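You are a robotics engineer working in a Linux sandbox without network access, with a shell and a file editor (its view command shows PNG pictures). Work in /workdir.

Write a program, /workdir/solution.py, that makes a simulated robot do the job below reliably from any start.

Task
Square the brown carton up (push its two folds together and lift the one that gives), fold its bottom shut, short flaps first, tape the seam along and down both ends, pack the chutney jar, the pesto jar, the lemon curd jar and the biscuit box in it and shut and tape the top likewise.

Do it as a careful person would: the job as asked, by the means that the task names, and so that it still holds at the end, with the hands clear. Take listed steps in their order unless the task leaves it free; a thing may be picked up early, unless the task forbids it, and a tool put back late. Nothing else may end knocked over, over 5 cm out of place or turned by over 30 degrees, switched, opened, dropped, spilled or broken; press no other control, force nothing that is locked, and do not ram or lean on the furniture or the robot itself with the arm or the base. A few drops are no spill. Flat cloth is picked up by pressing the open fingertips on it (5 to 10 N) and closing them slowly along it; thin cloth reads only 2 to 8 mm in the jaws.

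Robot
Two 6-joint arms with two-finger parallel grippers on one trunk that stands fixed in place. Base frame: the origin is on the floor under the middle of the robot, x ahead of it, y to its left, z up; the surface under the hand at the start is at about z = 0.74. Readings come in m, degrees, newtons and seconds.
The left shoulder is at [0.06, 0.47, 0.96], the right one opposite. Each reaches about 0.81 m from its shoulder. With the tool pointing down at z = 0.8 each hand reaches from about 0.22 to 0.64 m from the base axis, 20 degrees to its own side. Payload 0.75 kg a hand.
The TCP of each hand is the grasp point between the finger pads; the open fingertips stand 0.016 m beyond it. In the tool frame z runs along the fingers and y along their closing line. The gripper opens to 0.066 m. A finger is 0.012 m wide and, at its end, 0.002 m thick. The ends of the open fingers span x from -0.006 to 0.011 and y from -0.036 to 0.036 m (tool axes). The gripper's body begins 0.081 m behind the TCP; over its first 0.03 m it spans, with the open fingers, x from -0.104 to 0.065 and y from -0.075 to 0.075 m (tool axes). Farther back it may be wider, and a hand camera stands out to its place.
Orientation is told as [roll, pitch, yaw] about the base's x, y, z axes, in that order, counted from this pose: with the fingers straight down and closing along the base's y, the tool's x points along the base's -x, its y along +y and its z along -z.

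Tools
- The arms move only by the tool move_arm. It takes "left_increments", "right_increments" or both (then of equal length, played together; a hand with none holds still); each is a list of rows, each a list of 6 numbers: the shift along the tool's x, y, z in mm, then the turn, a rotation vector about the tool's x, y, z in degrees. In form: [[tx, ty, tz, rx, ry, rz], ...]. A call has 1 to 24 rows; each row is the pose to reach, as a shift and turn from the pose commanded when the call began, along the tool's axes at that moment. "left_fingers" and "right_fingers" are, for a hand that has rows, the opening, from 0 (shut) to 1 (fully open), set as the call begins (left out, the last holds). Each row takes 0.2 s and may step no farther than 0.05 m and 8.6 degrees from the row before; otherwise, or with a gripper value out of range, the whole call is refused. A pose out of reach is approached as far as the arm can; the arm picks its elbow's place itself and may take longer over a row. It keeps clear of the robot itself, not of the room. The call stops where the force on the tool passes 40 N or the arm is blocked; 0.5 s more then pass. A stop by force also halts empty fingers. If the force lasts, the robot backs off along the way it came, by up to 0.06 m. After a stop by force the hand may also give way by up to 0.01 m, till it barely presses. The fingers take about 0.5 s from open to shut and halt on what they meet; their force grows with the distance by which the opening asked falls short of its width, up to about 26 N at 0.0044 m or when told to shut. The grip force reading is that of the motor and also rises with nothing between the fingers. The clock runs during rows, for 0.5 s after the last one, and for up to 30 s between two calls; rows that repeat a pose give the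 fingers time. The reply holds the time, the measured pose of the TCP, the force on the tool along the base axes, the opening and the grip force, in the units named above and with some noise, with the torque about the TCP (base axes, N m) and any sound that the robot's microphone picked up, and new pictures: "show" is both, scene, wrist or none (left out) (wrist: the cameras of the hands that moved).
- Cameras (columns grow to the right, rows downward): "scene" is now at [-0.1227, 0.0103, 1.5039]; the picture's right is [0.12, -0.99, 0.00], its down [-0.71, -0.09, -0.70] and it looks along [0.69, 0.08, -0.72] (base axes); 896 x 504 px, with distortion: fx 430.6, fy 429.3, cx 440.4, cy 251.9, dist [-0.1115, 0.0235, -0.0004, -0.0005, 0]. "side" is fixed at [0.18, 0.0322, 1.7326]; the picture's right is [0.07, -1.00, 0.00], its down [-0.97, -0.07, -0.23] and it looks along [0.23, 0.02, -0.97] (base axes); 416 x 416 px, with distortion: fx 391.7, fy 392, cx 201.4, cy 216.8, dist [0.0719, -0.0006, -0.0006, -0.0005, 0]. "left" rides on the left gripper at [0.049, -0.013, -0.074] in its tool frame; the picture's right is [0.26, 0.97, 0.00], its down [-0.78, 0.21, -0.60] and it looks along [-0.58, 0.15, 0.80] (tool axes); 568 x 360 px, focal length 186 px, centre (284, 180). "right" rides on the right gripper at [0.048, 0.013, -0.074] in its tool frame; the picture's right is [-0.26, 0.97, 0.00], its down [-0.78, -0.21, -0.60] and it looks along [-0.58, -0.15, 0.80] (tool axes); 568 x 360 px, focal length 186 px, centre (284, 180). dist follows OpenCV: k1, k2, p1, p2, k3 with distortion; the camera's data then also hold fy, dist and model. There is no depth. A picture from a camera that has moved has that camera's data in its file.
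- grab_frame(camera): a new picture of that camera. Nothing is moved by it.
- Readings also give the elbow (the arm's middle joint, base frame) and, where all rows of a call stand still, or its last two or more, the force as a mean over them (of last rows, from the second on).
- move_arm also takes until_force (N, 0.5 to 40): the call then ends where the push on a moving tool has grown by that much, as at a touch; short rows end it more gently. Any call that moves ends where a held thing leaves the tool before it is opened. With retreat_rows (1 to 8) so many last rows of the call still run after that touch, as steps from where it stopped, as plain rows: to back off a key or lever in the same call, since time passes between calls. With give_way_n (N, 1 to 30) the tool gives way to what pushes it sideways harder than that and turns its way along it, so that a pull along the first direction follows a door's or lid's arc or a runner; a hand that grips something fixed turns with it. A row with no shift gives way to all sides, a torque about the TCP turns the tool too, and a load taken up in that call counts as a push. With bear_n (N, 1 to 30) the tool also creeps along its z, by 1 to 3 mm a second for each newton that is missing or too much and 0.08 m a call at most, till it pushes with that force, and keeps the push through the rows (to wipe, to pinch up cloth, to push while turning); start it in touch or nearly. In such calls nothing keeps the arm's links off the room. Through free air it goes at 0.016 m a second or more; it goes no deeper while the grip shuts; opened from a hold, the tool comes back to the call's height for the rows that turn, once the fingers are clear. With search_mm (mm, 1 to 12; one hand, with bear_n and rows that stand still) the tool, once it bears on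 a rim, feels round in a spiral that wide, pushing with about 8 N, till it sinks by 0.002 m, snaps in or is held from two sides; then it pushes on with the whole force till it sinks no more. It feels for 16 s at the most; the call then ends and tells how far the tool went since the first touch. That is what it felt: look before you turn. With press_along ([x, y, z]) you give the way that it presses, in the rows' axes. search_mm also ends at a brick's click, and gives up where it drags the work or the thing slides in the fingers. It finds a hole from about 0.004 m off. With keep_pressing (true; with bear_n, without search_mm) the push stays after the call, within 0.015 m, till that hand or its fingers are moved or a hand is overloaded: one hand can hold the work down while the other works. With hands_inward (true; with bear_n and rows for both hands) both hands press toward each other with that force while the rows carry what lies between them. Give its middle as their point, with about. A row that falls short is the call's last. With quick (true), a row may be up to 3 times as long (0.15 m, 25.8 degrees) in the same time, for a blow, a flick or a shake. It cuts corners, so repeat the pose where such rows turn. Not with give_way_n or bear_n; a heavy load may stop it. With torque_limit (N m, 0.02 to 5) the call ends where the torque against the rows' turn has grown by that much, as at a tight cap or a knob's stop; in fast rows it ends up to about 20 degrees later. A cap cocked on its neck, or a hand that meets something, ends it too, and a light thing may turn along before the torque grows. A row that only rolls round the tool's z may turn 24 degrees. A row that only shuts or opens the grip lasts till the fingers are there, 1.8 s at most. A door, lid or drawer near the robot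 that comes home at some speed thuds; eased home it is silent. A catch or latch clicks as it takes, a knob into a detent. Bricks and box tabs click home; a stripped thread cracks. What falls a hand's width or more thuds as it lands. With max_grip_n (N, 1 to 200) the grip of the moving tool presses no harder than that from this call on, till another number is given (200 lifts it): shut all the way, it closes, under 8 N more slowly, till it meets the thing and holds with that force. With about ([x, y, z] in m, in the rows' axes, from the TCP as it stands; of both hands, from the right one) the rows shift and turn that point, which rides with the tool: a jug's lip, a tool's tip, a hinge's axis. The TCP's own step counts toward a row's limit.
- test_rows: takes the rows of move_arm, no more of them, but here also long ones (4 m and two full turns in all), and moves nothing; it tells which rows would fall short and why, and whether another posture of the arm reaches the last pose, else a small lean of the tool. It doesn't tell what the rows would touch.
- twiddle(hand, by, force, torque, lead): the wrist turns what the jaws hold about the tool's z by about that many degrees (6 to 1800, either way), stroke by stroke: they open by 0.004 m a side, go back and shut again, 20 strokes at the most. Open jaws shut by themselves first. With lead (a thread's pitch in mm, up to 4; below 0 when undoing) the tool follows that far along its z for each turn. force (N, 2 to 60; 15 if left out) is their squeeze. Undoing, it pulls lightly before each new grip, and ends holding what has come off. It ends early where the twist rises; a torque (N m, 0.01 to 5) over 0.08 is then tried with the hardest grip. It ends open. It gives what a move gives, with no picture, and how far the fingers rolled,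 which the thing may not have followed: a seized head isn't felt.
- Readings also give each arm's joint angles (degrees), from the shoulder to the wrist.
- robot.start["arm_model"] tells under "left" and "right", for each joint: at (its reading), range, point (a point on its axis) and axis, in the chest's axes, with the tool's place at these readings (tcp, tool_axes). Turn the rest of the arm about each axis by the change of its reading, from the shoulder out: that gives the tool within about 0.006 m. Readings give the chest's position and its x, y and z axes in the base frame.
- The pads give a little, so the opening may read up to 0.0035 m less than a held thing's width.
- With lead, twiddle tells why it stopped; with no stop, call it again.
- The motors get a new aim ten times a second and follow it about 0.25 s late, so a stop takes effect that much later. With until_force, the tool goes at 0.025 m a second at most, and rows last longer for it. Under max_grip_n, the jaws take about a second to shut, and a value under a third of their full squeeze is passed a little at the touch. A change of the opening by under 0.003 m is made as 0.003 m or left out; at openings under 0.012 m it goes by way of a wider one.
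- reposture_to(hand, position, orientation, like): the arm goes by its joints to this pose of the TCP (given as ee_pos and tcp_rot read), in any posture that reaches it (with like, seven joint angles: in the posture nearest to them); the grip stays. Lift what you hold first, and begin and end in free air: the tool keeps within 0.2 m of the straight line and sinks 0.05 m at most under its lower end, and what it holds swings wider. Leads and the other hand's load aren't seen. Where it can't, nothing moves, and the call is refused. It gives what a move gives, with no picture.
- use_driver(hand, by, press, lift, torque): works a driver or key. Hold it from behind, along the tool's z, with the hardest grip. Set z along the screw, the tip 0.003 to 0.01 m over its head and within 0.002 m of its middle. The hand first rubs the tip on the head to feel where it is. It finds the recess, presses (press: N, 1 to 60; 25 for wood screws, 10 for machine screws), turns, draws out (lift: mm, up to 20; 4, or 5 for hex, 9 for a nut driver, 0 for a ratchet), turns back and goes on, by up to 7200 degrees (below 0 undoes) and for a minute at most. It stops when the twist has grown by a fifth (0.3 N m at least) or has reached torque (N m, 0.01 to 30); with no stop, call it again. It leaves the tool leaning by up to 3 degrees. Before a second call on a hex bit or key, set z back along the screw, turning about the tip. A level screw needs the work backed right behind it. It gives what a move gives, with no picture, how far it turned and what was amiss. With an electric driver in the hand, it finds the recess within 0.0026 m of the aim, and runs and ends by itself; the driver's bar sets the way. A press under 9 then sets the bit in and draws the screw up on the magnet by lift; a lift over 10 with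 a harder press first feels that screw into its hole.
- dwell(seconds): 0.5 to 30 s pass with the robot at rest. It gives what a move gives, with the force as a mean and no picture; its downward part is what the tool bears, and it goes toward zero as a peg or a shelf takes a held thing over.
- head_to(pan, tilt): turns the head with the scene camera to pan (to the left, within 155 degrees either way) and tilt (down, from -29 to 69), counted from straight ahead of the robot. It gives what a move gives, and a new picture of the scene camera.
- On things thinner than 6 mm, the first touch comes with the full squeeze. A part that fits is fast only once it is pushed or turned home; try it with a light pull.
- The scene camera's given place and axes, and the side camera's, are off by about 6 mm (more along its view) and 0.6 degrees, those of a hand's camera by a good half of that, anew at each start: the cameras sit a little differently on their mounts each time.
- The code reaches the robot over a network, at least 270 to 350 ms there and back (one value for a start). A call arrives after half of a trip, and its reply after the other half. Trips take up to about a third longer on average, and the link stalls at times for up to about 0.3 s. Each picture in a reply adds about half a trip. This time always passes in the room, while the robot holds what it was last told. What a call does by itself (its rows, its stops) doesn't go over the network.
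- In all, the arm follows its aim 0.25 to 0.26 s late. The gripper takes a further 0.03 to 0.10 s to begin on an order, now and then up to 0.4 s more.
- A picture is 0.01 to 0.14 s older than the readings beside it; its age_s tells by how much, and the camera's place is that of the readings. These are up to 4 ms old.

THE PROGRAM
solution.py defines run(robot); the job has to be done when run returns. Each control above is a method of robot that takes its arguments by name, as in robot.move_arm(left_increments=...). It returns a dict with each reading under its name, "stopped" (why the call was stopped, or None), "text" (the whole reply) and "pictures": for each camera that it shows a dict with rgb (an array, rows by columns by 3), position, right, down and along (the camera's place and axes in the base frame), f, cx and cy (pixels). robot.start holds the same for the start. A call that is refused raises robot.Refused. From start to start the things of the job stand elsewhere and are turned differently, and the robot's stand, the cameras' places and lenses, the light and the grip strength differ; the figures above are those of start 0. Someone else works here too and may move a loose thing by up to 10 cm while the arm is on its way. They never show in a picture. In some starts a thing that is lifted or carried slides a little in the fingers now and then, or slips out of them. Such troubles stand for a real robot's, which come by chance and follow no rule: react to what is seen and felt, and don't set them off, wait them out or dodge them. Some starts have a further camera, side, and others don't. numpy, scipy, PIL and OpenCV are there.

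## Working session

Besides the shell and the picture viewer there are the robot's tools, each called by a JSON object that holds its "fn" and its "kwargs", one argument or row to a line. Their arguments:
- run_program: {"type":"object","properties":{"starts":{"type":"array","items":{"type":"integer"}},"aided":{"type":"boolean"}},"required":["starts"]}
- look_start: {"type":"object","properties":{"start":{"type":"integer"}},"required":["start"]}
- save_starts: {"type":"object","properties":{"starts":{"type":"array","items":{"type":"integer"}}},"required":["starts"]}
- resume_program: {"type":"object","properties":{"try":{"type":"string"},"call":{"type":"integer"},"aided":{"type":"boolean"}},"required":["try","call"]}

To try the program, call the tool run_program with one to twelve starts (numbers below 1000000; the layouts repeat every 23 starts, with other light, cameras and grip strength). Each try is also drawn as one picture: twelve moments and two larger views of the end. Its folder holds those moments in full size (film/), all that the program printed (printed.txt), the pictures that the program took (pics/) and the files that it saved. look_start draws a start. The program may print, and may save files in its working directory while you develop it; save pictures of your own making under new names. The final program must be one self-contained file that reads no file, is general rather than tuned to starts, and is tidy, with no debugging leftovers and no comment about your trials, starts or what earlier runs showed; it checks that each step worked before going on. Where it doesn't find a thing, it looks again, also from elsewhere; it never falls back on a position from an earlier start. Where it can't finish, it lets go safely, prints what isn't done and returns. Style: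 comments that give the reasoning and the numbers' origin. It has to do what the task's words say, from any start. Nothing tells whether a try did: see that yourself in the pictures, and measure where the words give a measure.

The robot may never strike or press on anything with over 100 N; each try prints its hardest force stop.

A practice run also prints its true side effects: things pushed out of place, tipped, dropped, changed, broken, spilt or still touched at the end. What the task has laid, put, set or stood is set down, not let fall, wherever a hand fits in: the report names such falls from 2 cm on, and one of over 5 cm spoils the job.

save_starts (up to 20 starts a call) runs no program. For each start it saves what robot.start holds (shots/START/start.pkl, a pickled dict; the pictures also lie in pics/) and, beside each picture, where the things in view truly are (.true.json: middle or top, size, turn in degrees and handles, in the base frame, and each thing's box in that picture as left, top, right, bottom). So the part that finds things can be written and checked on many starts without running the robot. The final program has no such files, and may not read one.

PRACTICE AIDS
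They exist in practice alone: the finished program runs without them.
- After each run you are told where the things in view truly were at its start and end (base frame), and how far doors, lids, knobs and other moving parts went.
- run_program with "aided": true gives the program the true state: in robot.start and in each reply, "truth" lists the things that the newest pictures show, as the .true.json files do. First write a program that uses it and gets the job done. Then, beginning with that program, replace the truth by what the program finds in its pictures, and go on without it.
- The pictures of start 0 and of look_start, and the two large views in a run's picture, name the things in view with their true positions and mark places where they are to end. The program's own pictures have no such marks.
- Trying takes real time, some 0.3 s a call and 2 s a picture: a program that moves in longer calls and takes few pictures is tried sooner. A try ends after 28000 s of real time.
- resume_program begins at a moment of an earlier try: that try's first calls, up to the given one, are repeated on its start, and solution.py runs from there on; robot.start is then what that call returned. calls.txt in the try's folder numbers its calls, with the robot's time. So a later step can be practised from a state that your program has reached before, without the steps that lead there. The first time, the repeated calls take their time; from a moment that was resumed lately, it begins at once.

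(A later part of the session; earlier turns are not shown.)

```bash
cd /workdir; cat src/f_tape.py
```

```text
# ----------------------------------------------------------------------------
# Taping.  Lifted by the front of its handle, the gun swings nose down between the pads till the handle's tail
# rests against the gripper, after 46 to 54 degrees.  That is its seat.
# ----------------------------------------------------------------------------
SEAT = 49.0


def seated(seat):
    """The held gun in the tool's frame: its axes (nose, left, the roller's axle) and the middle of its roller."""
    axes = turn(Y, -seat) @ np.diag([1.0, -1.0, -1.0])
    return axes, axes @ vec(0.202, -0.033, 0.011)


def holds_gun(arm):
    return 0.018 < arm.gap < 0.04  # the handle reads 22 mm, and more when it is askew


def gun_grasp(arm, gun, lift=0.0):
    """The hand on the lying gun's handle, or on the way up from it, on which the roller stays put.

    The hand leans a little to keep the wrist bent, and turns off the handle's line where the wrist's range ends.
    """
    front, nose = gun
    point = flat(front) - nose * 0.03
    for skew in sorted(range(-14, 15), key=abs):
        way = turn(Z, skew) @ nose
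        axes = tool_axes(leaning(way, 8)[:, 2], way)
        low, high = (arm.postures(arm.within_reach((point + Z * (TABLE + z), axes)))[0] for z in (0.026, 0.25))
        if min(room(low - arm.offsets), room(high - arm.offsets)) > 3.5 and low[5] * high[5] > 0:
            return point + nose * np.interp(lift, (0.03, 0.12), (0, 0.04)) + Z * (TABLE + 0.026 + lift), axes
    raise Failed("the right hand cannot reach the tape gun")


def take_gun(job):
    body, right = job.body, job.body.right
    for _ in range(4):
        body.travel({right: ASIDE}, fingers={right: 1})
        job.seek_gun()
        body.travel({right: (gun_grasp(right, job.gun)[0] + Z * 0.17, gun_grasp(right, job.gun)[1])})
        found = find_gun(job.eyes.look("right"), job.gun[0], 0.2)
        if found is None or np.linalg.norm(flat(found[0] - job.gun[0])) > 0.025:
            continue
        job.gun = found
        point, axes = gun_grasp(right, found)
        body.travel({right: (point + Z * 0.05, axes)})
        body.place({right: (point, axes)}, step=0.012)
        body.grip({right: 0}, max_grip_n=11)  # in a hard grip it would not swing
        if holds_gun(right):
            job.gun_home = job.gun_home or found
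            right.load = 2.0, seated(SEAT)[1] / 2
            with contextlib.suppress(Stopped):
                body.move({right: [gun_grasp(right, found, lift) for lift in (0.06, 0.12, 0.22)]}, step=0.012, rest=3)
            body.grip({right: 0}, max_grip_n=200)
            if holds_gun(right):
                right.nose = seated(SEAT)[1]
                return
        right.load = 0.0, Z
        body.grip({right: 1}, max_grip_n=200)
        body.move({right: (flat(right.goal[0]) + Z * 0.95, right.goal[1])})
    raise Failed("the right hand does not get hold of the tape gun")


def swing_gun(body, pose):
    """The held gun stands out by 0.2 m: it makes its turns with the arm raised, well over the carton."""
    q = body.right.posture(pose)
    body.travel({body.right: vec(q[0], -9, 85, *q[3:])})
    body.travel({body.right: q}, rest=2)


def return_gun(job):
    body, right = job.body, job.body.right
    swing_gun(body, gun_grasp(right, job.gun_home, 0.22))
    right.nose, right.load = Z * TIP, (0.0, Z)
    body.move({right: [gun_grasp(right, job.gun_home, lift) for lift in (0.12, 0.06, 0.002)]}, step=0.01)
    body.grip({right: 1})
    job.gun, job.gun_home = job.gun_home, None
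    body.move({right: right.shifted(Z * 0.15)})
    body.travel({right: PARKED})


def roller_at(carton, seat, along, height, slope, roll=0.0):
    """The hand's pose that has the roller's middle `along` the seam and `height` over the shut flaps.

    The handle stands `slope` degrees up from the way of travel; `roll` turns the gun about the seam.
    """
    a, s = carton.along, carton.side
    gun, roller = seated(seat)
    nose = -turn(s, -slope) @ a
    axes = turn(a, roll) @ np.column_stack([nose, np.cross(s, nose), s]) @ gun.T
    return carton.lid + a * along + Z * height - axes @ roller, axes


def find_seat(job, seat):
    """See where the held gun's tape is, from a guess of the seat: a degree of swing moves it by 3 mm.

    The tape is a band 48 mm wide, with a log ratio of red to blue of 1.3 where card has 0.7.
    """
    point, axes = job.body.right.pose
    gun, roller = seated(seat)
    nose, left, axle = (axes @ gun).T
    colours = job.eyes.look().strip(point + axes @ roller - left * 0.01 - nose * 0.012, -nose, axle, 0.025)
    tint = np.clip(np.median(colours[..., 0] - colours[..., 2], 0), 0.4, 1.3)
    band = np.correlate(tint, np.repeat((-1 / 16, 0, 1 / 45, 0, -1 / 16), (8, 4, 45, 4, 8)), "valid")
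    if band.max() < 0.45 or band.argmax() in (0, len(band) - 1):
        return None
    return seat - (band.argmax() - len(band) // 2) / 3.2


def lay_tape(job):
    """Lay the tape up the far wall, along the seam and down the near wall, and cut it there.

    The roller (12 mm radius) touches a wall 115 mm from the middle.  The gun lays tape only while its handle
    is within 110 degrees of the way of travel and the roller presses with some 5 N; every 20 mm are heard to
    rip off the roll.
    """
    body = job.body
    left, right = body.arms
    carton = squared(job.locate(HELD, guess=job.carton.but(upper=90)))
    a, s = carton.along, carton.side
    point, axes = roller_at(carton, SEAT, -0.145, 0.02, 112, -14)
    swing_gun(body, (point + s * 0.13, axes))
    seat = find_seat(job, SEAT)
    if seat is None:
        raise Failed("the tape gun does not sit in the hand as it should")
    right.nose = seated(seat)[1]

    def roll(*stages, push=None, step=0.005):
        body.move({right: [roller_at(carton, seat, *stage) for stage in stages]}, step=step, swing=3,
                  push=None if push is None else {right: push})

    # On the far wall a steady push pries the jaws open, so the tape is dabbed on, with the handle as flat as
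    # the arm allows: with the wrist more than 0.52 m out, a weak shoulder no longer lifts the gun.  The harder
    # the dab, the farther the roller sinks.
    for slope in range(136, 110, -2):
        pose = roller_at(carton, seat, -0.13, -0.02, slope, -14)
        if right.span(pose) < 0.57 and np.linalg.norm(flat(backed(pose, HAND)[0] - right.shoulder)) < 0.52:
            break
    roll((-0.14, -0.038, slope, -14), step=0.02)
    body.place({right: roller_at(carton, seat, -0.13, -0.038, slope, -14)})
    for height in (-0.038, -0.021, -0.002):
        for force, sink in ((6, 0), (8, 0.004), (9, 0.009)):
            roll((-0.128, height + sink, slope, -14), push=0 * Z, step=0.01)
            body.heard.clear()
            roll((-0.112, height + sink, slope, -14), push=a * force, step=0.03)
            if body.heard:
                break
    roll((-0.125, 0.002, slope, -14), push=0 * Z)
    roll((-0.118, 0.025, slope - 12, -14), (-0.085, 0.024, 84))  # pressed down sooner, it catches on the edge
    seat = find_seat(job, seat) or seat  # hard dabs swing the gun
    body.place({right: roller_at(carton, seat, -0.085, 0.024, 84)})
    body.heard.clear()
    roll((-0.085, 0.008, 84), push=-Z * 4)
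    roll((-0.005, 0.008, 100))
    if body.heard.count("rip") < 2:
        raise Failed("the tape does not take")

    # Half taped, the flaps stay shut: the left hand leaves the seam and holds the carton by its left edge.
    body.move({left: [left.shifted(Z * 0.03 + a * 0.01), left.shifted(Z * 0.05 + a * 0.05 - s * 0.08),
                      left.shifted(Z * 0.05 + a * 0.05 - s * 0.16)]}, push={left: 0 * Z}, step=0.015)
    point, axes = tips_at(on_flap(carton, LEFT, 90, 0.021, 0.002) - a * 0.035, leaning(turn(Z, 16) @ s, 48))
    body.travel({left: (point + Z * 0.04 - s * 0.05, axes)})
    body.place({left: (point + Z * 0.02, axes)})
    body.move({left: (point, axes)}, push={left: -Z * 8}, step=0.006)

    roll((0.03, 0.008, 85), (0.06, 0.008, 65), (0.095, 0.008, 47))
    roll((0.13, 0.010, 33), push=-Z)
    # The pressed roller hangs a centimetre and more below its goal.  On the low, upright carton the gripper is
    # rolled up to clear the robot's platform down to a depth of 36 mm; on the high one down, to spare the shoulder.
    deepest, lean = (0.036, 8) if carton.lower.min() > 45 else (0.04, -8)
    roll((0.135, 0.0, 16, lean), push=0 * Z)
    for depth in np.arange(0.002, 0.04, 0.005):
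        roll((0.111, -depth, 16, lean), push=-a * 5)
        if (carton.lid - right.pose[0] - right.pose[1] @ right.nose)[2] > deepest - 0.003 or right.lag[2] < -0.001:
            break
    roll((0.113, -depth - 0.008, 21, lean))
    roll((0.115, -depth - 0.008, 55))  # the blade meets the tape at about 48 degrees
    roll((0.145, -depth, 52), (0.145, 0.06, 60), push=0 * Z, step=0.01)
    body.move({right: right.shifted(s * 0.2 + Z * 0.05)})
    body.move({left: [left.shifted(Z * 0.03), left.shifted(Z * 0.1 - s * 0.08)]}, push={left: 0 * Z}, step=0.012)
    body.travel({left: PARKED})


def taped(view, start, along, across, length):
    """Whether tape lies on every 20 mm of a line: 8 to 18 mm from it, the colour is not that of 30 to 42 mm."""
    colours = view.strip(start, along, across, length)
    cells = colours.reshape(-1, 20, *colours.shape[1:])[:, 6:14].mean(1)
    aside = abs(np.arange(cells.shape[1]) - cells.shape[1] // 2)
    change = cells[:, (aside >= 8) & (aside <= 18)].mean(1) - cells[:, (aside >= 30) & (aside <= 42)].mean(1)
    return np.linalg.norm(change, axis=1).min() > 0.07


def check_tape(job):
    """Whether tape runs along the whole seam and 40 mm down either end.  The far one takes the hand's camera."""
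    body, right = job.body, job.body.right
    carton = squared(job.locate(TAPED, guess=job.carton.but(upper=90)))
    a, s = carton.along, carton.side
    near, far = (carton.lid + a * (LENGTH / 2 + BOARD) * sign for sign in (1, -1))
    scene = job.eyes.look()
    back = unit(s * 0.5 - a)
    body.travel({right: tips_at(far + back * 0.11 + Z * 0.05, leaning(-back, -15))}, fingers={right: 1})
    hand = job.eyes.look("right")
    body.travel({right: PARKED})
    return taped(scene, far + a * BOARD, a, s, LENGTH) and taped(scene, near, -Z, s, 0.04) and taped(hand, far, -Z, s, 0.04)


def seal(job):
    """Fold the upper end shut and tape it, or do what is left of that after a mishap."""
    if job.locate(STANDING).lower.min() < 45:
        if abs(job.carton.corner - 90) > 15:
            square_up(job)
    elif job.carton.upper.max() < 10:
        draw_aside(job)
    if not (is_shut(job.carton) and check_tape(job)):
        for step in (fold_flaps, take_gun, lay_tape, return_gun):
            step(job)
        if not check_tape(job):
            raise Failed("the tape does not cover the seam and both ends")
```

```bash
cd /workdir; cat src/a_core.py
```

```text
import contextlib
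import functools
import itertools
import re
import warnings

import cv2
import numpy as np
from scipy import ndimage, optimize
from scipy.spatial.transform import Rotation

warnings.filterwarnings("ignore", message="Gimbal lock")


class Failed(Exception):
    """A step did not work."""


class Stopped(Failed):
    """The robot ended a move early: by force, blocked, or because a held thing left the hand."""


# ----------------------------------------------------------------------------
# Geometry.  A pose is a pair (position, rotation matrix) in the base frame.
# ----------------------------------------------------------------------------
X, Y, Z = np.eye(3)
FINGERS_DOWN = np.diag([-1.0, 1.0, -1.0])


def vec(*parts):
    return np.array(parts, float)


def unit(v):
    return np.asarray(v, float) / np.linalg.norm(v)


def flat(v):
    return np.asarray(v, float) * (1, 1, 0)


def heading(degrees):
    return vec(np.cos(np.radians(degrees)), np.sin(np.radians(degrees)), 0)


def bearing(v):
    return float(np.degrees(np.arctan2(v[1], v[0])))


def wrap(degrees, period=360):
    return (degrees + period / 2) % period - period / 2


def spin(degrees):
    return cv2.Rodrigues(np.radians(vec(*degrees)))[0]


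def turn(axis, degrees):
    return spin(unit(axis) * degrees)


def rotvec(matrix):
    return np.degrees(Rotation.from_matrix(matrix).as_rotvec())


def tool_axes(along, back):
    """Tool frame whose fingers point `along` and whose x (the camera's side) is nearest to `back`."""
    z = unit(along)
    x = unit(back - (back @ z) * z)
    return np.column_stack([x, np.cross(z, x), z])


def leaning(toward, tilt):
    """Fingers `tilt` degrees up from straight down toward a level direction, camera below."""
    s, c = np.sin(np.radians(tilt)), np.cos(np.radians(tilt))
    return tool_axes(toward * s - Z * c, -toward * c - Z * s)


TIP = 0.016  # the fingertips stand this far beyond the TCP


def tips_at(point, axes):
    return point - axes[:, 2] * TIP, axes


# ----------------------------------------------------------------------------
# The arms.  Link lengths and joint ranges are those of robot.start["arm_model"].
# ----------------------------------------------------------------------------
UPPER_ARM = vec(0.05955, 0, 0.3)
FOREARM, HAND = 0.3, 0.1998
REACH = 0.596  # from shoulder to wrist, 1 cm short of the straight arm
RANGES = np.array([[-175, 175], [-104, 70], [2, 178], [-175, 175], [-105, 126], [-175, 175]], float)
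STIFFNESS = vec(84, 265, 240, 64, 120, 20)  # N m / rad, from the force readings while pressing


class Arm:
    """Kinematics of one arm, and the command that brings its soft joints to a wanted pose."""

    def __init__(self, name):
        self.name = name
        self.sign = 1 if name == "right" else -1
        self.shoulder = vec(0.06, -0.47 * self.sign, 0.96)
        self.nose = Z * TIP  # the point that pushes, in the tool's frame
        self.load = 0.0, self.nose  # weight (N) and middle of what the hand holds
        self.offsets = np.zeros(6)  # true joint angles minus read ones, see calibrate()

    def read(self, reply):
        name = self.name
        axes = Rotation.from_euler("xyz", reply[name + "_tcp_rot"], degrees=True).as_matrix()
        self.told = vec(*reply[name + "_ee_pos"]), axes @ FINGERS_DOWN
        self.told_joints = np.delete(vec(*reply[name + "_joint angles"]), 2)
        self.pose = self.corrected(self.told, self.told_joints, self.offsets)
        self.joints = self.told_joints + self.offsets
        self.force = vec(*reply[name + "_wrist_force"])
        self.gap = reply[name + "_finger_gap"]

    def corrected(self, pose, q, offsets):
        """Where a thing on the hand truly is that is told to be at `pose` with the joints reading q."""
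        told, true = self.chain(q)[2], self.chain(q + offsets)[2]
        change = true[1] @ told[1].T
        return true[0] + change @ (pose[0] - told[0]), change @ pose[1]

    def take_stock(self):
        """Begin anew from where the arm is."""
        self.goal, self.goal_joints = self.pose, self.joints
        self.lean = np.zeros(6)
        self.trim = np.zeros(6)
        self.push = np.zeros(3)

    def lose_command(self):
        """The command is about the pose that is read; `lost` stays set till it is known for sure."""
        self.take_stock()
        self.sent, self.lost = self.told, True

    def chain(self, q):
        """Elbow, wrist and tool pose at these joint angles."""
        axes = turn(Z, self.sign * q[0]) @ turn(Y, q[1])
        elbow = self.shoulder + axes @ UPPER_ARM
        axes = axes @ turn(Y, q[2] - 90)
        wrist = elbow + axes[:, 0] * FOREARM
        axes = axes @ turn(X, self.sign * q[3]) @ turn(Y, q[4]) @ turn(X, self.sign * q[5])
        return elbow, wrist, (wrist + axes[:, 0] * HAND, axes[:, ::-1] * (-1, 1, 1))

    def postures(self, pose):
        """The two elbow-up solutions (wrist plain, wrist flipped), or none when out of reach."""
        position, axes = pose
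        wrist = position - axes[:, 2] * HAND - self.shoulder
        upper, span, out = np.linalg.norm(UPPER_ARM), np.linalg.norm(wrist), np.hypot(*wrist[:2])
        cosine = (upper ** 2 + span ** 2 - FOREARM ** 2) / (2 * upper * span)
        if abs(cosine) > 1:
            return []
        rise = np.arctan2(wrist[2], out) + np.arccos(cosine)
        slope = np.degrees(np.arctan2(wrist[2] - upper * np.sin(rise), out - upper * np.cos(rise)))
        shoulder = 90 - np.degrees(rise + np.arctan2(UPPER_ARM[0], UPPER_ARM[2]))
        forearm = turn(Z, bearing(wrist)) @ turn(Y, -slope)
        a, b, c = Rotation.from_matrix(forearm.T @ (axes * (-1, 1, 1))[:, ::-1]).as_euler("XYX", degrees=True)
        arm = self.sign * bearing(wrist), shoulder, 90 - slope - shoulder
        return [vec(*arm, self.sign * a, b, self.sign * c),
                vec(*arm, wrap(self.sign * a + 180), -b, wrap(self.sign * c + 180))]

    def posture(self, pose):
        """The posture with the plain wrist, which all steps use."""
        found = self.postures(self.within_reach(pose))
        if not found or room(found[0] - self.offsets) < 0:
            raise Failed(f"the {self.name} arm cannot reach {np.round(pose[0], 3)}")
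        return found[0]

    def span(self, pose):
        return np.linalg.norm(pose[0] - pose[1][:, 2] * HAND - self.shoulder)

    def within_reach(self, pose):
        """The pose, leaning about its fingertips toward the shoulder as far as the arm's length asks."""
        tips = pose[0] + pose[1][:, 2] * TIP
        for lean in range(50):
            leant = tips_at(tips, turn(np.cross(tips - self.shoulder, Z), lean) @ pose[1])
            if self.span(leant) <= REACH:
                break
        return leant

    def nearest(self, pose, q):
        """The posture that a continuous motion from q takes; rolls may run past their ranges."""
        found = [q + wrap(p - q) for p in self.postures(pose)]
        return min(found, key=lambda p: np.abs(p - q).sum()) if found else None

    def bending(self, pose):
        """By how many degrees shoulder or elbow turn on the way from the goal to this pose."""
        q = self.nearest(pose, self.goal_joints)
        return 0 if q is None else abs(q - self.goal_joints)[:3].max()

    def aim(self, pose):
        """Make `pose` the goal and return the command for it: goal plus sag plus friction lag."""
        q = self.nearest(pose, self.goal_joints)
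        if q is None or room(q - self.offsets) < 0:
            raise Failed(f"the {self.name} arm cannot reach {np.round(pose[0], 3)}")
        self.lean = np.clip(self.lean + (q - self.goal_joints) / 0.2, -1, 1)
        self.trim = self.trim * np.exp(-np.linalg.norm(pose[0] - self.goal[0]) / 0.15)  # it only holds where it was measured
        self.goal, self.goal_joints = pose, q
        # Fitted to the joint readings in free air: gravity pulls shoulder and elbow down, and a moving
        # joint trails by its friction, which in the shoulder grows with the hand's lever (degrees).
        lever = np.linalg.norm(flat(pose[0] - pose[1][:, 2] * HAND * 0.6 - self.shoulder))
        sag = vec(0, 2.75 * lever - 0.25, 0.5, 0, 0, 0)
        friction = vec(0.15, 1.8 * lever - 0.05, 0.53, 0.2, 0.22, 0.22)
        give = self.give(q, self.push, self.nose) + self.give(q, Z * self.load[0], self.load[1])
        command = q - self.offsets - sag + self.lean * friction + self.trim + give
        return self.chain(np.clip(command, *RANGES.T))[2]

    def give(self, q, force, point):
        """By how many degrees the joints must be sent past q for this point of the tool to exert this force."""
        if not force.any():
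            return 0
        points = [pose[0] + pose[1] @ point for *_, pose in map(self.chain, [q, *(q + np.eye(6) * 0.1)])]
        return np.degrees((points[1:] - points[0]) @ force / np.radians(0.1) / STIFFNESS)

    @property
    def lag(self):
        """How far the tool has stayed behind its goal: about 2 mm in free air, more against a thing."""
        return self.goal[0] - self.pose[0]

    @property
    def tips(self):
        return self.pose[0] + self.pose[1][:, 2] * TIP

    def shifted(self, by):
        return self.goal[0] + by, self.goal[1]


def room(q):
    """Degrees left to the nearest joint limit."""
    return float(np.minimum(q - RANGES[:, 0], RANGES[:, 1] - q).min())


def between(start, end, count):
    swing = Rotation.from_matrix(start[1].T @ end[1]).as_rotvec()
    return [(start[0] + (end[0] - start[0]) * t, start[1] @ Rotation.from_rotvec(swing * t).as_matrix())
            for t in np.arange(1, count + 1) / count]


def increment(base, pose):
    return [*map(float, base[1].T @ (pose[0] - base[0]) * 1000), *map(float, rotvec(base[1].T @ pose[1]))]


class Body:
    """Both arms, moved by poses in the base frame."""

    def __init__(self, robot):
        self.robot = robot
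        self.left, self.right = self.arms = Arm("left"), Arm("right")
        self.heard = []
        for arm in self.arms:
            arm.read(robot.start)
            arm.lose_command()

    def call(self, name, **arguments):
        reply = getattr(self.robot, name)(**arguments)
        if "left_ee_pos" in reply:
            for arm in self.arms:
                arm.read(reply)
        for line in reply["text"].splitlines():
            if line.startswith("heard"):
                self.heard += re.findall("rip|snap|thud", line)
        return reply

    def reposture(self, arm, q):
        """Go to these joint angles by the robot's own planner, which also makes the command known."""
        arm.goal_joints, arm.lean, arm.trim = q, np.zeros(6), np.zeros(6)
        position, axes = arm.aim(arm.chain(q)[2])
        self.call("reposture_to", hand=arm.name, position=position.tolist(), like=np.insert(q, 2, 0).tolist(),
                  orientation=Rotation.from_matrix(axes @ FINGERS_DOWN).as_euler("xyz", degrees=True).tolist())
        arm.sent, arm.lost = (position, axes), False

    def move(self, paths, step=0.03, swing=6.0, fingers=None, push=None, rest=0, **options):
        """Play {arm: pose or list of poses} together.

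        step (m) and swing (degrees) limit a row of 0.2 s, as do 4 N and 6 degrees in shoulder or elbow (faster,
        their friction reads as 40 N); rest adds rows that stand still; push is {arm: force} that the fingertips
        are to exert from the first of the poses on.
        """
        fingers, push = fingers or {}, push or {}
        paths = {arm: [arm.within_reach(pose) for pose in ([path] if isinstance(path, tuple) else path)]
                 for arm, path in paths.items()}
        for arm in (*fingers, *push):
            paths.setdefault(arm, [arm.goal])
        rows = {arm: [] for arm in paths}
        for i in range(max(map(len, paths.values()))):
            ends = {arm: path[min(i, len(path) - 1)] for arm, path in paths.items()}
            gains = {arm: push.get(arm, arm.push) - arm.push for arm in paths}
            count = int(np.ceil(max(max(np.linalg.norm(end[0] - arm.goal[0]) / step, np.linalg.norm(gains[arm]) / 4,
                                        np.linalg.norm(rotvec(arm.goal[1].T @ end[1])) / swing, arm.bending(end) / 6, 1)
                                    for arm, end in ends.items()) - 1e-6))
            for arm, end in ends.items():
                for pose in between(arm.goal, end, count):
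                    arm.push = arm.push + gains[arm] / count
                    rows[arm].append(arm.aim(pose))
        self.send({arm: poses + poses[-1:] * rest for arm, poses in rows.items()}, fingers, **options)

    def send(self, commands, fingers=None, **options):
        """Send {arm: commanded poses}, with rows added where a step is over the robot's limit."""
        rows = {arm: [arm.sent] for arm in commands}
        for poses in zip(*commands.values()):
            steps = [increment(rows[arm][-1], pose) for arm, pose in zip(rows, poses)]
            count = 1 + int(max(max(np.linalg.norm(step[:3]) / 49, np.linalg.norm(step[3:]) / 8.4) for step in steps))
            for arm, pose in zip(rows, poses):
                rows[arm] += between(rows[arm][-1], pose, count)
        for first in range(1, len(next(iter(rows.values()))), 24):
            arguments = dict(options)
            for arm, poses in rows.items():
                arguments[arm.name + "_increments"] = [increment(arm.sent, pose) for pose in poses[first:first + 24]]
                if fingers and arm in fingers and first == 1:
                    arguments[arm.name + "_fingers"] = float(fingers[arm])
            reply = self.call("move_arm", **arguments)
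            for arm, poses in rows.items():
                arm.sent = poses[first:first + 24][-1]
            stopped = reply["stopped"] or ("out of reach" if "out of reach" in reply["text"] else None)
            if stopped:
                row = re.search(r"row (\d+) \((\w+) hand", stopped)
                for arm in self.arms:
                    arm.lose_command()
                    if row and row[2] != arm.name and arm in rows:  # the other moving hand keeps that row's command
                        arm.sent = rows[arm][:first + int(row[1])][-1]
                raise Stopped(stopped.split(";")[0].split(" (the readings")[0])

    def settle(self, *arms):
        """In free air: take out what the readings show to be left of the error."""
        rows = {}
        for arm in arms:
            error = arm.goal_joints - arm.nearest(arm.pose, arm.goal_joints)
            error[3:] *= abs(arm.goal_joints[4]) > 12  # a straight wrist's rolls are ill-defined
            lean = np.clip(arm.lean + error / 0.2, -1, 1)
            arm.lean, arm.trim = lean, np.clip(arm.trim + 0.8 * error, -2.5, 2.5)
            rows[arm] = [arm.aim(arm.goal)]
        self.send(rows)

    def place(self, paths, **options):
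        """Move through free air and settle."""
        self.move(paths, **options)
        self.settle(*paths)

    def grip(self, fingers, **options):
        self.move({}, fingers=fingers, rest=3, **options)

    def travel(self, targets, **options):
        """Go by the joints to {arm: joint angles or pose}; the caller sees to it that the way is free."""
        targets = {arm: arm.posture(aim) if isinstance(aim, tuple) else aim for arm, aim in targets.items()}
        count = max(np.max(np.abs(q - arm.goal_joints) / (3.5, 3, 4, 5, 4, 6)) for arm, q in targets.items())
        shares = np.linspace(0, 1, int(count) + 2)[1:]
        self.move({arm: [arm.chain(arm.goal_joints + (q - arm.goal_joints) * t)[2] for t in shares]
                   for arm, q in targets.items()}, step=0.045, swing=7.5, **options)
        for arm in targets:
            if arm.lost:
                self.reposture(arm, arm.goal_joints)

    def feel(self, ways, reach, lag=0.004, step=0.004):
        """Advance {arm: direction} in steps till each arm trails by `lag`, so touches something.

        The pose readings are steady, while the force readings carry up to 15 N of friction; only the upward
        one, with about 5 N, is of use too.  Returns the arms that touched within `reach`.
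        """
        ways, touched = dict(ways), []
        for _ in range(int(np.ceil(reach / step))):
            self.move({arm: arm.shifted(way * step) for arm, way in ways.items()})
            for arm in [arm for arm, way in ways.items() if arm.lag @ way > lag or -arm.force[2] * way[2] > 12]:
                touched.append(arm)
                del ways[arm]
            if not ways:
                break
        return touched
```

```bash
cd /workdir; cat src/e_flaps.py; cat src/z_run.py; cat dev/x.py dev/hooks.py
```

```text
# ----------------------------------------------------------------------------
# Folding the upper flaps.  They spring back to half their angle, and the empty carton slides at 0.5 N, so a
# hand always holds what is folded and takes up the other one's push.
# ----------------------------------------------------------------------------
def squared(carton):
    """The standing carton, exactly level and square."""
    along = unit(flat(carton.along))
    return carton.but(axes=np.column_stack([along, np.cross(Z, along), Z]), corner=90.0)


def on_flap(carton, side, angle, radius, clear=0.0):
    """The point `clear` off the outer face of a flap that is bent by `angle`, `radius` from its crease."""
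    crease, outward = carton.crease(side)
    return crease + turn(np.cross(outward, Z), angle) @ (Z * radius + outward * clear)


def against(carton, side, angle):
    """The direction that folds this flap further."""
    return on_flap(carton, side, angle, 0, -1) - carton.crease(side)[0]


def nip(carton, side, angle, back, tilt, offset):
    """The hand that pinches a flap, leaning by `tilt` in its plane toward `back`, where its camera is."""
    flap = on_flap(carton, side, angle, 1) - carton.crease(side)[0]
    s, c = np.sin(np.radians(tilt)), np.cos(np.radians(tilt))
    return tips_at(on_flap(carton, side, angle, 0.034) + back * offset, tool_axes(-flap * c - back * s, back * c - flap * s))


def backed(pose, by):
    return pose[0] - pose[1][:, 2] * by, pose[1]


def check_unmoved(job, doubt):
    """With the hands poised over it, see that nobody has moved the carton while they were on their way."""
    before = job.carton
    if np.linalg.norm(job.locate(doubt).crease(NEAR)[0] - before.crease(NEAR)[0]) > 0.008:
        raise Failed("the carton has been moved")


def take_flaps(job, holds):
    """Pinch flaps with {arm: function that gives its pose on a carton}.  Returns the carton as last seen."""
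    body = job.body
    for _ in range(3):
        for arm, hold in holds.items():
            body.travel({arm: backed(hold(job.carton), 0.07)}, fingers={arm: 0.8})
        carton = job.locate(STANDING)
        body.place({arm: backed(hold(carton), 0.05) for arm, hold in holds.items()})
        body.move({arm: hold(carton) for arm, hold in holds.items()}, step=0.015)
        body.grip(dict.fromkeys(holds, 0))
        if all(map(holds_card, holds)):
            return carton
        leave_flaps(body, *holds)
    raise Failed("the hands do not get hold of the flaps")


def leave_flaps(body, *arms):
    body.grip(dict.fromkeys(arms, 0.7))
    body.move({arm: backed(arm.goal, 0.06) for arm in arms})


def loosen_short_flaps(job):
    """Bend each stiff short flap in a pinch: a push would shear the open tube."""
    body, right = job.body, job.body.right
    for side in (FAR, NEAR):
        def hold(carton, angle=None):
            back = np.cross(Z, carton.wall(NEAR)[1])
            return nip(carton, side, carton.upper[side] if angle is None else angle, back, 15, -0.015)

        if job.carton.upper[side] < 10:
            carton = take_flaps(job, {right: hold})
            body.move({right: [hold(carton, angle) for angle in (10, 20, 31, 42, 33, 25)]}, step=0.01, swing=4)
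            leave_flaps(body, right)
            job.carton.upper[side] = 18
    job.locate(STANDING)


def on_short_flaps(body, carton, angle, reach):
    """Each hand's pose and its way to push: the left one's shut tips, which lead, on the near flap, and one of
    the right one's open fingers on the far flap, in the end `reach` from its crease.
    """
    lead = np.clip(1.2 * angle, angle, 92)
    near = on_flap(carton, NEAR, lead, np.interp(lead, (-42, -15, 30), (0.07, 0.06, 0.05)), 0.005)
    far = on_flap(carton, FAR, angle, np.interp(angle, (-42, -15, 45, 60), (0.066, 0.058, 0.058, reach)))
    poses = {body.left: tips_at(near, leaning(-carton.along, np.interp(lead, (-25, 30, 60, 90), (65, 40, 40, 50)))),
             body.right: tips_at(far + carton.axes @ vec(0.0345, 0.018, 0.002), tool_axes(-Z, carton.side))}
    return poses, {body.left: against(carton, NEAR, lead), body.right: against(carton, FAR, angle)}


def push_short_flaps(body, carton, angle, reach):
    """Push both short flaps from `angle` till they lie level.

    In a tube that is not quite square their corners wedge against the long flaps.  That would square the
    tube, did the push not pin it to the table: so wherever the push passes some 15 N, the hands let up.
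    """
    for _ in range(20):
        poses, ways = on_short_flaps(body, carton, angle, reach)
        body.move(poses, push={arm: way * 4 for arm, way in ways.items()}, step=0.01)
        if any(arm.lag @ way > 0.013 for arm, way in ways.items()):
            body.move({arm: (arm.pose[0] - way * 0.002, arm.goal[1]) for arm, way in ways.items()},
                      push=dict.fromkeys(ways, 0 * Z), step=0.015)
            angle = min(angle + 3, 88)
        elif angle < 88:
            angle = min(angle + (18 if angle < 30 else 10), 88)
        else:
            return
    raise Failed("the short flaps jam")


def fold_short_flaps(job):
    """Push the short flaps in against each other, which squares the tube, and leave the right hand holding both.

    Their edges end up 50 mm apart, and its open fingers span 70: it has to be within 5 mm of the middle,
    and 10 mm or more right of the seam, to leave the left flap room.
    """
    body = job.body
    left, right = body.arms
    carton, reach = squared(job.locate(STANDING)), 0.066
    angle = min(*carton.upper[:2], 45) - 14
    poses = on_short_flaps(body, carton, angle, reach)[0]
    for arm in (right, left):
        body.travel({arm: (poses[arm][0] + Z * 0.05, poses[arm][1])}, fingers={arm: arm is right})
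    check_unmoved(job, STANDING)
    for tolerance in (0.004, 0.004, 0.005, 0.006):
        body.place(on_short_flaps(body, carton, angle, reach)[0], step=0.015)
        push_short_flaps(body, carton, angle + 18, reach)
        carton = squared(job.locate(HELD, guess=carton.but(upper=(100, 90, *carton.upper[2:]))))
        miss = (carton.mouth - right.tips) @ carton.along
        if max(abs(miss), 0.014 + (carton.mouth - right.tips) @ carton.side) < tolerance:
            break
        # From 65 degrees on the finger does not slide on its flap but drags the carton, so it has to let go.
        angle, reach = 40, np.clip(reach + miss / 2, 0.06, 0.07)
        stages = [on_short_flaps(body, carton, stage, reach)[0] for stage in (72, 56, angle)]
        body.move({arm: [poses[arm] for poses in stages] for arm in body.arms}, push=dict.fromkeys(body.arms, 0 * Z), step=0.012)
        carton = squared(job.locate(HELD, guess=carton.but(upper=(52, 48, *carton.upper[2:]))))
    else:
        raise Failed("the right hand does not come to rest between the short flaps")
    a = carton.along
    body.move({left: [left.shifted(Z * 0.03 + a * 0.02), left.shifted(Z * 0.11 + a * 0.08)]}, push={left: 0 * Z})
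    body.move({right: right.shifted(-Z * 0.003)}, push={right: -Z * 5})
    body.move({left: left.shifted(Y * 0.12 + Z * 0.04)})
    body.travel({left: PARKED})
    job.carton.upper[:2] = 90


def push_flap(job, arm, side, hand, stages):
    """Fold a long flap through stages of angle and force.  The fingertips' lag tells when it jams."""
    for angle, force in stages:
        way = against(job.carton, side, angle)
        job.body.move({arm: hand(angle)}, push={arm: way * force}, step=0.01)
        if arm.lag @ way > 0.022:
            raise Failed("a long flap jams")
        job.carton.upper[side] = np.clip(angle, job.carton.upper[side], 90)


def check_shut(job, arm):
    """Fingertips that press on shut flaps are 7 mm over the short flaps' creases, and up to 8 more as they lean."""
    if not 0 < arm.tips[2] - job.carton.mouth[2] < 0.019:
        raise Failed("a long flap does not lie flat")


def fold_left_flap(job):
    """Half shut, the left flap keeps the short ones down, and the right hand can leave from under it.

    That has to wait till the flap all but meets its fingers: on a steeper one the push would slide the carton away.
    """
    body = job.body
    left, right = body.arms
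    carton = squared(job.locate(HELD))
    a, s = carton.along, carton.side

    def hand(angle):
        lean = np.clip(142 - angle, 50, 78)  # low, to pass under the right hand
        return tips_at(on_flap(carton, LEFT, angle, np.interp(angle, (-48, -20), (0.07, 0.063)), 0.004),
                       tool_axes(leaning(s, lean)[:, 2], a))

    first = min(carton.upper[LEFT], -8) - 22
    point, axes = hand(first)
    body.travel({left: (point + Z * 0.05 - s * 0.03, axes)}, fingers={left: 0})
    body.place({left: hand(first)})
    last = np.interp((right.tips - carton.mouth) @ s, (0.005, 0.016), (52, 64))
    push_flap(job, left, LEFT, hand, ((-20, 3), (-5, 3), (5, 3), (15, 3), (25, 3), (35, 3), (45, 4), (last - 6, 4), (last, 4)))
    if (job.locate(HELD).centre - carton.centre) @ s > 0.012:
        raise Failed("the left flap jams, and the carton slides")
    body.move({right: right.shifted(Z * 0.1 + s * 0.02)}, push={right: 0 * Z})
    push_flap(job, left, LEFT, hand, ((75, 4), (90, 4), (97, 6)))  # from 10 N on, shut fingertips pierce the card
    check_shut(job, left)


def fold_right_flap(job):
    body, right = job.body, job.body.right
    body.move({right: right.shifted(job.carton.side * 0.08 + Z * 0.02)}, fingers={right: 0})
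    carton = squared(job.locate(HELD))
    a, s = carton.along, carton.side

    def hand(angle):
        axes = turn(s, -12) @ turn(a, -np.interp(angle, (-45, -15, 12), (55, 48, 30))) @ tool_axes(-Z, a)
        return tips_at(on_flap(carton, RIGHT, angle, np.interp(angle, (-45, -15), (0.07, 0.06)), 0.004) - a * 0.03, axes)

    first = min(carton.upper[RIGHT], 0) - 16
    point, axes = hand(first)
    body.travel({right: (point + Z * 0.05, axes)})
    body.place({right: hand(first)}, step=0.015)
    # A crease that has never been bent takes 7 N at about 16 degrees.
    stages = (-15, 3), (3, 4), (12, 7), (20, 7), (30, 5), (45, 4), (60, 4), (75, 4), (90, 4), (94, 6)
    push_flap(job, right, RIGHT, hand, [stage for stage in stages if stage[0] > first + 5])
    check_shut(job, right)


def is_shut(carton):
    """Left alone, long flaps that no tape holds spring up to 55 degrees at the most."""
    return carton.upper[2:].min() > 75


def hold_seam(job):
    """The left hand lets its flap spring up and comes down on it again, open, astride the seam's near end."""
    body = job.body
    left, right = body.arms
    carton = squared(job.locate(HELD))
    a, s = carton.along, carton.side

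    def hand(angle, radius, roll=12):
        axes = turn(a, roll) @ leaning(-a, 35)  # rolled, so that the left finger comes down first
        return tips_at(on_flap(carton, LEFT, angle, radius, 0.005) + a * 0.062 + axes[:, 1] * np.sign(axes[:, 1] @ s) * 0.034, axes)

    if left.push.any():
        body.move({left: [left.shifted(Z * 0.03 - s * 0.005), left.shifted(Z * 0.07 - s * 0.04)]}, push={left: 0 * Z}, step=0.012)
        body.move({left: left.shifted(Z * 0.03 + a * 0.04)}, fingers={left: 1})
    point, axes = hand(25, 0.055)
    body.travel({left: (point + Z * 0.03, axes)}, fingers={left: 1})
    body.place({left: hand(28, 0.055)}, step=0.015)
    body.move({left: [hand(50, 0.052), hand(70, 0.048), hand(88, 0.044)]}, push={left: -Z * 3}, step=0.01)
    body.move({left: hand(96, 0.042, 0)}, push={left: -Z * 9}, step=0.01)
    if right.push.any():
        body.move({right: right.shifted(Z * 0.1 + s * 0.05)}, push={right: 0 * Z})
        body.move({right: right.shifted(Z * 0.05 + s * 0.05)}, fingers={right: 1})
    check_shut(job, left)
    if not is_shut(job.locate(HELD, guess=job.carton.but(upper=90))):
        raise Failed("the long flaps do not lie flat")


def fold_flaps(job):
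    """Shut the upper end.  Long flaps that have been folded before keep the short ones down by themselves."""
    if job.carton.upper[2:].max() < 44:
        if job.carton.lower.min() < 45:
            loosen_short_flaps(job)
        fold_short_flaps(job)
    if not is_shut(job.carton):
        fold_left_flap(job)
        fold_right_flap(job)
    hold_seam(job)


# ----------------------------------------------------------------------------
# The job.
# ----------------------------------------------------------------------------
def let_go(job):
    """Set down whatever is held, and bring the hands clear."""
    body = job.body
    left, right = body.arms
    for arm in body.arms:
        arm.take_stock()
        arm.lost = True  # an overloaded arm gives way without saying so
    if job.aloft:
        arms, job.aloft = job.aloft, ()
        body.feel(dict.fromkeys(arms, -Z), 0.12, lag=0.005)
    if job.carried:
        put_back(job)
    gun = job.gun_home and holds_gun(right)
    if gun:
        side = job.carton.side
        body.move({right: [right.shifted(Z * 0.05 + side * 0.05), right.shifted(Z * 0.09 + side * 0.18)]}, step=0.012)
    else:
        right.nose, right.load = Z * TIP, (0.0, Z)
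    free = [left] if gun else body.arms
    body.move({}, fingers={arm: 0.5 if holds_card(arm) else min(arm.gap / 0.066, 1) for arm in free}, rest=3)
    low = [arm for arm in free if arm.tips[2] < 1.0]
    if low:
        body.move({arm: [backed(arm.goal, 0.03), (flat(backed(arm.goal, 0.05)[0]) + Z * 1.02, arm.goal[1])] for arm in low},
                  step=0.015)
    for arm in free:
        body.travel({arm: PARKED})
    if gun:
        return_gun(job)


def look_again(job, stage):
    """Find out what a mishap has made of the carton."""
    carton = job.carton
    if stage is square_up:
        upright = standing(carton.centre, unit(flat(carton.along)))
        job.relocate(*((lying(*flat_frame(carton), corner), LYING) for corner in (2, 28)),
                     *((upright.but(corner=corner), STANDING) for corner in (30, 60, 85)))
    elif stage is turn_over:
        job.relocate((carton, TAPED), (standing(carton.centre, carton.along, shut=True), STANDING))
    elif stage is not get_ready:
        # Seen edge on, a long flap hardly shows: only those angles are tried that it can have sprung back to.
        sprung = np.minimum(carton.upper[2:], carton.upper[2:] * 0.55)
        options = carton.upper, (50, 50, *sprung), (85, 85, *sprung), (*carton.upper[:2], -22, -22), -22
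        job.relocate(*((carton.but(upper=upper), STANDING) for upper in options))


STAGES = ((get_ready, "finding the things"), (square_up, "squaring the carton up"),
          (seal, "shutting and taping the bottom"), (turn_over, "turning the carton upright"),
          (spread_flaps, "spreading the top flaps"), (pack, "packing"), (seal, "shutting and taping the top"))
TRIES = 4


def see_through(job, stage, name):
    """Do a stage, beginning it anew after a mishap.  Tells whether it is done."""
    mishaps = Failed, job.body.robot.Refused
    for attempt in range(TRIES):
        try:
            if attempt:
                look_again(job, stage)
            stage(job)
            return True
        except mishaps as mishap:
            print(f"While {name}: {mishap}.")
        for _ in range(TRIES):
            with contextlib.suppress(*mishaps):
                let_go(job)
                break
    return False


def run(robot):
    job = Job(robot)
    for index, (stage, name) in enumerate(STAGES):
        if not see_through(job, stage, name):
            print("Not done: " + ", ".join(name for _, name in STAGES[index:]) + ".")
            return
    print("The carton is packed, shut and taped.")
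WATCH=()
def marked(name):
    f=globals()[name]
    def g(job,*a):
        job.mark(name+"'"*sum(t.rstrip("'")==name for t in job.hist)); return f(job,*a)
    g.__name__=name; globals()[name]=g; return f,g
_m=dict(marked(n) for n in 'get_ready square_up lift_tube fold_flaps fold_short_flaps fold_left_flap take_gun lay_tape check_tape turn_over spread_flaps pack let_go'.split())
STAGES=tuple((_m.get(s,s),n) for s,n in STAGES)
def print(*a):
    e=sys.exc_info()[1]
    log('**',JOB.body.n,*a,*(['%s:%d'%(f.name,f.lineno) for f in traceback.extract_tb(e.__traceback__)[1:] if f.name!='g'] if e else [])); builtins.print(*a)
def run(robot,resume=None):
    """resume=(run, mark, index of the stage, steps to finish that stage with)"""
    global JOB; JOB=job=Job(robot); first=0
    try:
        if resume:
            job.restore(*resume[:2]); first=resume[2]
            if len(resume)>3:
                try:
                    for s in resume[3]: s(job)
                    first+=1
                except Failed as e: print(e); let_go(job); look_again(job,STAGES[first][0])
        for stage,name in STAGES[first:LAST]:
            if not see_through(job,stage,name): print('NOT DONE',name); break
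        else: print('ALL DONE')
    except Exception as e: print('CRASH',repr(e))
    job.mark('end'); job.peek('end')
    if QUIET: job.body.call('head_to',pan=150,tilt=-25)
LAST=None; QUIET=True

# ======================= development hooks =======================
import builtins,pickle,os,glob,sys,traceback,time as _time
np.set_printoptions(precision=4, suppress=True, linewidth=200)
_log=open('log.txt','a') if os.path.exists('.link') else None
def log(*a):
    builtins.print(*a,file=_log,flush=True) if _log else builtins.print(*a)
A=vec
def ii(v,k=1): return '('+' '.join('%.0f'%(x*k) for x in v)+')'
def true_carton(T,top=False):
    g=lambda n:T.get('brown carton '+n)
    c=T['brown carton']; new=c.get('at',0)
    fresh=lambda n:g(n) is not None and g(n).get('at',0)>=new-3
    w=[n for n in('left wall','back wall','right wall') if fresh(n)] or ['left wall']
    up=unit(A(*g(w[0])['axis'])); corner=g(w[0])['now']; corner=180-corner if w[0]=='back wall' else corner
    for n,sg in(('back bottom',1),('front top',1),('back top',-1),('front bottom',-1)):
        if fresh(n+' flap'): a=A(*g(n+' flap')['axis'])*sg; break
    else: a=heading(c['yaw'])
    a=unit(a-(a@up)*up); ax=np.column_stack([a,np.cross(up,a),up])
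    ang=lambda e:[(g(n+' '+e+' flap') or {}).get('now',0) for n in('right','left','back','front')]
    C=Carton(np.zeros(3),ax,corner,ang('bottom'),ang('top')); C.centre=A(*c['centre'])-C.wall(LEFT)[0]
    if top or (top is None and up[2]<-.5):
        C=Carton(C.centre,ax*(-1,1,-1),180-corner,C.lower[[1,0,2,3]],C.upper[[1,0,2,3]])
    return C
def cstr(C): return '%s yaw %.0f tilt %.0f c%.0f u%s'%(ii(C.centre,1000),bearing(C.along),np.degrees(np.arccos(min(1,abs(C.up[2])))),C.corner,ii(C.upper))+(' l'+ii(C.lower) if np.abs(C.lower).max()>4 and np.abs(C.lower-90).max()>4 else '')
_Body=Body
class Body(_Body):
    def __init__(s,robot):
        _Body.__init__(s,robot); s.n=0; s.T={}; s.time=0; s.note(robot.start)
    def note(s,r):
        for t in r.get('truth') or []: s.T[t['name']]=dict(t,at=s.n)
        s.time=r.get('time_s',s.time)
        if r.get('stopped'): log('STOPPED',s.n,r['stopped'][:110],where())
        ex=[l for l in r['text'].split('\n') if l and not l.startswith(('left_','right_','chest','head pan','time_s','taken','left joints allow','right joints allow','stops so far','stopped in'))]
        if ex: log('  [%d]'%s.n,' | '.join(ex)[:200])
    def call(s,name,**k):
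        r=_Body.call(s,name,**k); s.n+=1; s.note(r)
        if name=='move_arm': _trace.write('%d %s %s\n'%(s.n,where(),' '.join('%s%s lag%s F%s g%.1f q5 %.0f'%(a.name[0],ii(a.pose[0]+a.pose[1]@a.nose,1000),ii(a.lag,1000),ii(a.force),a.gap*1000,a.joints[4]) for a in s.arms if a.name+'_increments' in k))); _trace.flush()
        if name=='move_arm' and s.T and where().split(':')[0] in WATCH:
            w=where(); s.call('grab_frame',camera='scene'); o='      T '+cstr(true_carton(s.T,None)).replace('tilt 0 ','').split(' l(')[0] if 'brown carton' in s.T else ''
            if s.right.nose[0]>.05: o+=gun_truth(s)
            _trace.write(o+'\n')
        return r
WATCH=()
def gun_truth(b):
    t=b.T.get('red tape gun'); R=b.right
    if not t or t['at']<b.n-1 or not t.get('handles'): return ' gun?'
    c=A(*t['centre']); h=A(*t['handles'][0]); Gm=R.pose[1]@GUN_AXES
    d0=Gm@unit(A(.093,.018,0)); d=unit(c-h); ax=np.cross(d0,d); Gt=turn(ax,np.degrees(np.arcsin(np.linalg.norm(ax))))@Gm
    r=c+Gt@A(.141,-.0505,0); C=true_carton(b.T,None); F=squared(C).axes; top=C.centre+Z*(HEIGHT/2+BOARD/2)
    r0=R.pose[0]+R.pose[1]@ROLLER; rg=R.goal[0]+R.goal[1]@ROLLER; phi=lambda G:np.degrees(np.arctan2(-G[2,0],-G[:,0]@F[:,0]))
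    if not hasattr(b,'shift'): b.shift=b.job.carton.centre-C.centre
    r0=r0-b.shift; rg=rg-b.shift; dt=R.pose[1].T@d
    return ' | roller%s read%s goal%s phi %.0f %.0f %.0f tool%s seat %.1f %.1f'%(ii((r-top)@F,1000),ii((r0-top)@F,1000),ii((rg-top)@F,1000),phi(Gt),phi(Gm),phi(R.goal[1]@GUN_AXES),ii((r-r0)@R.pose[1]@GUN_AXES,1000),np.degrees(np.arctan2(dt[2],dt[0])),np.degrees(np.arcsin(dt[1])))
_trace=open('trace.txt' if _log else os.devnull,'a')
def where():
    f=sys._getframe(2)
    while f and f.f_code.co_name in('call','send','move','place','settle','grip','travel','feel','note','locate','look','fit','reposture','peek','roll','bend','push_short_flaps','push_flap'): f=f.f_back
    return '%s:%d'%(f.f_code.co_name,f.f_lineno) if f else ''
_Eyes=Eyes
class Eyes(_Eyes):
    def look(s,camera='scene'):
        v=_Eyes.look(s,camera); v.n=s.body.n; return v
    def fit(s,carton,doubt,views,*a,**k):
        before=pickle.dumps((carton.__dict__,doubt,[(v.n,v.camera,v.joints) for v in views],s.errors,a,k))
        r=_Eyes.fit(s,carton,doubt,views,*a,**k); s.shares=r[1]; s.fits=getattr(s,'fits',0)+1
        with open('fits.pkl' if _log else os.devnull,'ab') as f: pickle.dump((s.body.n,before,s.body.T),f)
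        return r
_Job=Job
class Job(_Job):
    def __init__(s,robot):
        _Job.__init__(s,robot); s.hist={}; s.body.job=s
    def locate(s,*a,**k):
        s.eyes.fits=0
        try: C=_Job.locate(s,*a,**k)
        except Failed: s.compare(None); raise
        s.body.__dict__.pop('shift',0); s.compare(C); return C
    def compare(s,C):
        b=s.body; o='#%d %s sh%s%s'%(b.n,where(),ii(s.eyes.shares,100),' x%d'%s.eyes.fits if s.eyes.fits>1 else '')
        if 'brown carton' in b.T:
            t=true_carton(b.T,None); o+=' T '+cstr(t)
            if C: o+=' | d%s r%s c%.0f u%s'%(ii(C.centre-t.centre,1000),ii(rotvec(C.axes@t.axes.T)),C.corner-t.corner,ii(C.upper-t.upper))
        elif C: o+=' E '+cstr(C)
        log(o)
    def peek(s,tag=''):
        """the truth alone"""
        b=s.body
        if b.T: b.call('grab_frame',camera='scene')
        if 'brown carton' in b.T: log('#%d %s %s T %s'%(b.n,where(),tag,cstr(true_carton(b.T,None))))
    def mark(s,tag):
        b=s.body; own={k:(v.__dict__ if isinstance(v,_Carton) else [t.__dict__ for t in v] if k=='packed' else v) for k,v in s.__dict__.items() if k not in('body','eyes','hist')}
        s.hist[tag]=pickle.dumps(dict(n=b.n,T=b.T,own=own,errors=s.eyes.errors,left=b.left.__dict__,right=b.right.__dict__))
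        if _log: pickle.dump(s.hist,open('hist.pkl','wb'))
        log('== %s call %d t %.0f'%(tag,b.n,b.time))
    def restore(s,run,tag):
        b=s.body; s.hist=pickle.load(open(glob.glob('/workdir/runs/%s/hist.pkl'%run)[0],'rb')); st=pickle.loads(s.hist[tag])
        b.n=st['n']; b.T=st['T']; s.eyes.errors=st['errors']; s.__dict__.update(st['own'])
        if s.carton: s.carton=Carton(*[s.carton[k] for k in('centre','axes','corner','upper','lower')])
        s.packed=[Thing(t['top'],t['way']) for t in s.packed]
        for a in b.arms: a.__dict__.update(st[a.name])
_Carton=Carton
def dev(robot,steps,resume=None):
    """resume=(run, name of the step to begin with)"""
    job=Job(robot); names=[s.__name__ for s in steps]; names=[n+"'"*names[:i].count(n) for i,n in enumerate(names)]
    if resume: job.restore(*resume)
    try:
        for name,step in list(zip(names,steps))[names.index(resume[1]) if resume else 0:]:
            job.mark(name); step(job)
        job.mark('end'); job.peek('end')
    except Exception as e:
        log('FAILED',job.body.n,repr(e),*['%s:%d'%(f.name,f.lineno) for f in traceback.extract_tb(e.__traceback__)[1:]]); job.peek('failed')
    job.body.call('head_to',pan=150,tilt=-25)
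    return job

_take_gun=take_gun
def take_gun(job):
    global GUN_AXES,ROLLER
    GUN_AXES,ROLLER=seated(SEAT); _take_gun(job); b=job.body
    if b.T:
        b.call('grab_frame',camera='right'); b.call('grab_frame',camera='scene'); log('#%d gun'%(b.n-1),gun_truth(b)[-40:],'gap %.1f'%(b.right.gap*1000))
GUN_AXES,ROLLER=seated(SEAT)
_find_seat=find_seat
def find_seat(job,seat):
    global GUN_AXES,ROLLER
    b=job.body; r=_find_seat(job,seat)
    log('#%d seat %s dz %s'%(b.n,r and round(r,1),r and round((seat-r)*3.5)),gun_truth(b)[-40:] if b.T else '')
    if r: GUN_AXES,ROLLER=seated(r)
    return r
def taped(view,start,along,across,length,f=taped):
    c=view.strip(start,along,across,length); c=c.reshape(-1,20,141,3)[:,6:14].mean(1); a=abs(np.arange(141)-70)
    log('  tape #%d'%view.n,ii(np.linalg.norm(c[:,(a>=8)&(a<=18)].mean(1)-c[:,(a>=30)&(a<=42)].mean(1),axis=1),100)); return f(view,start,along,across,length)
```

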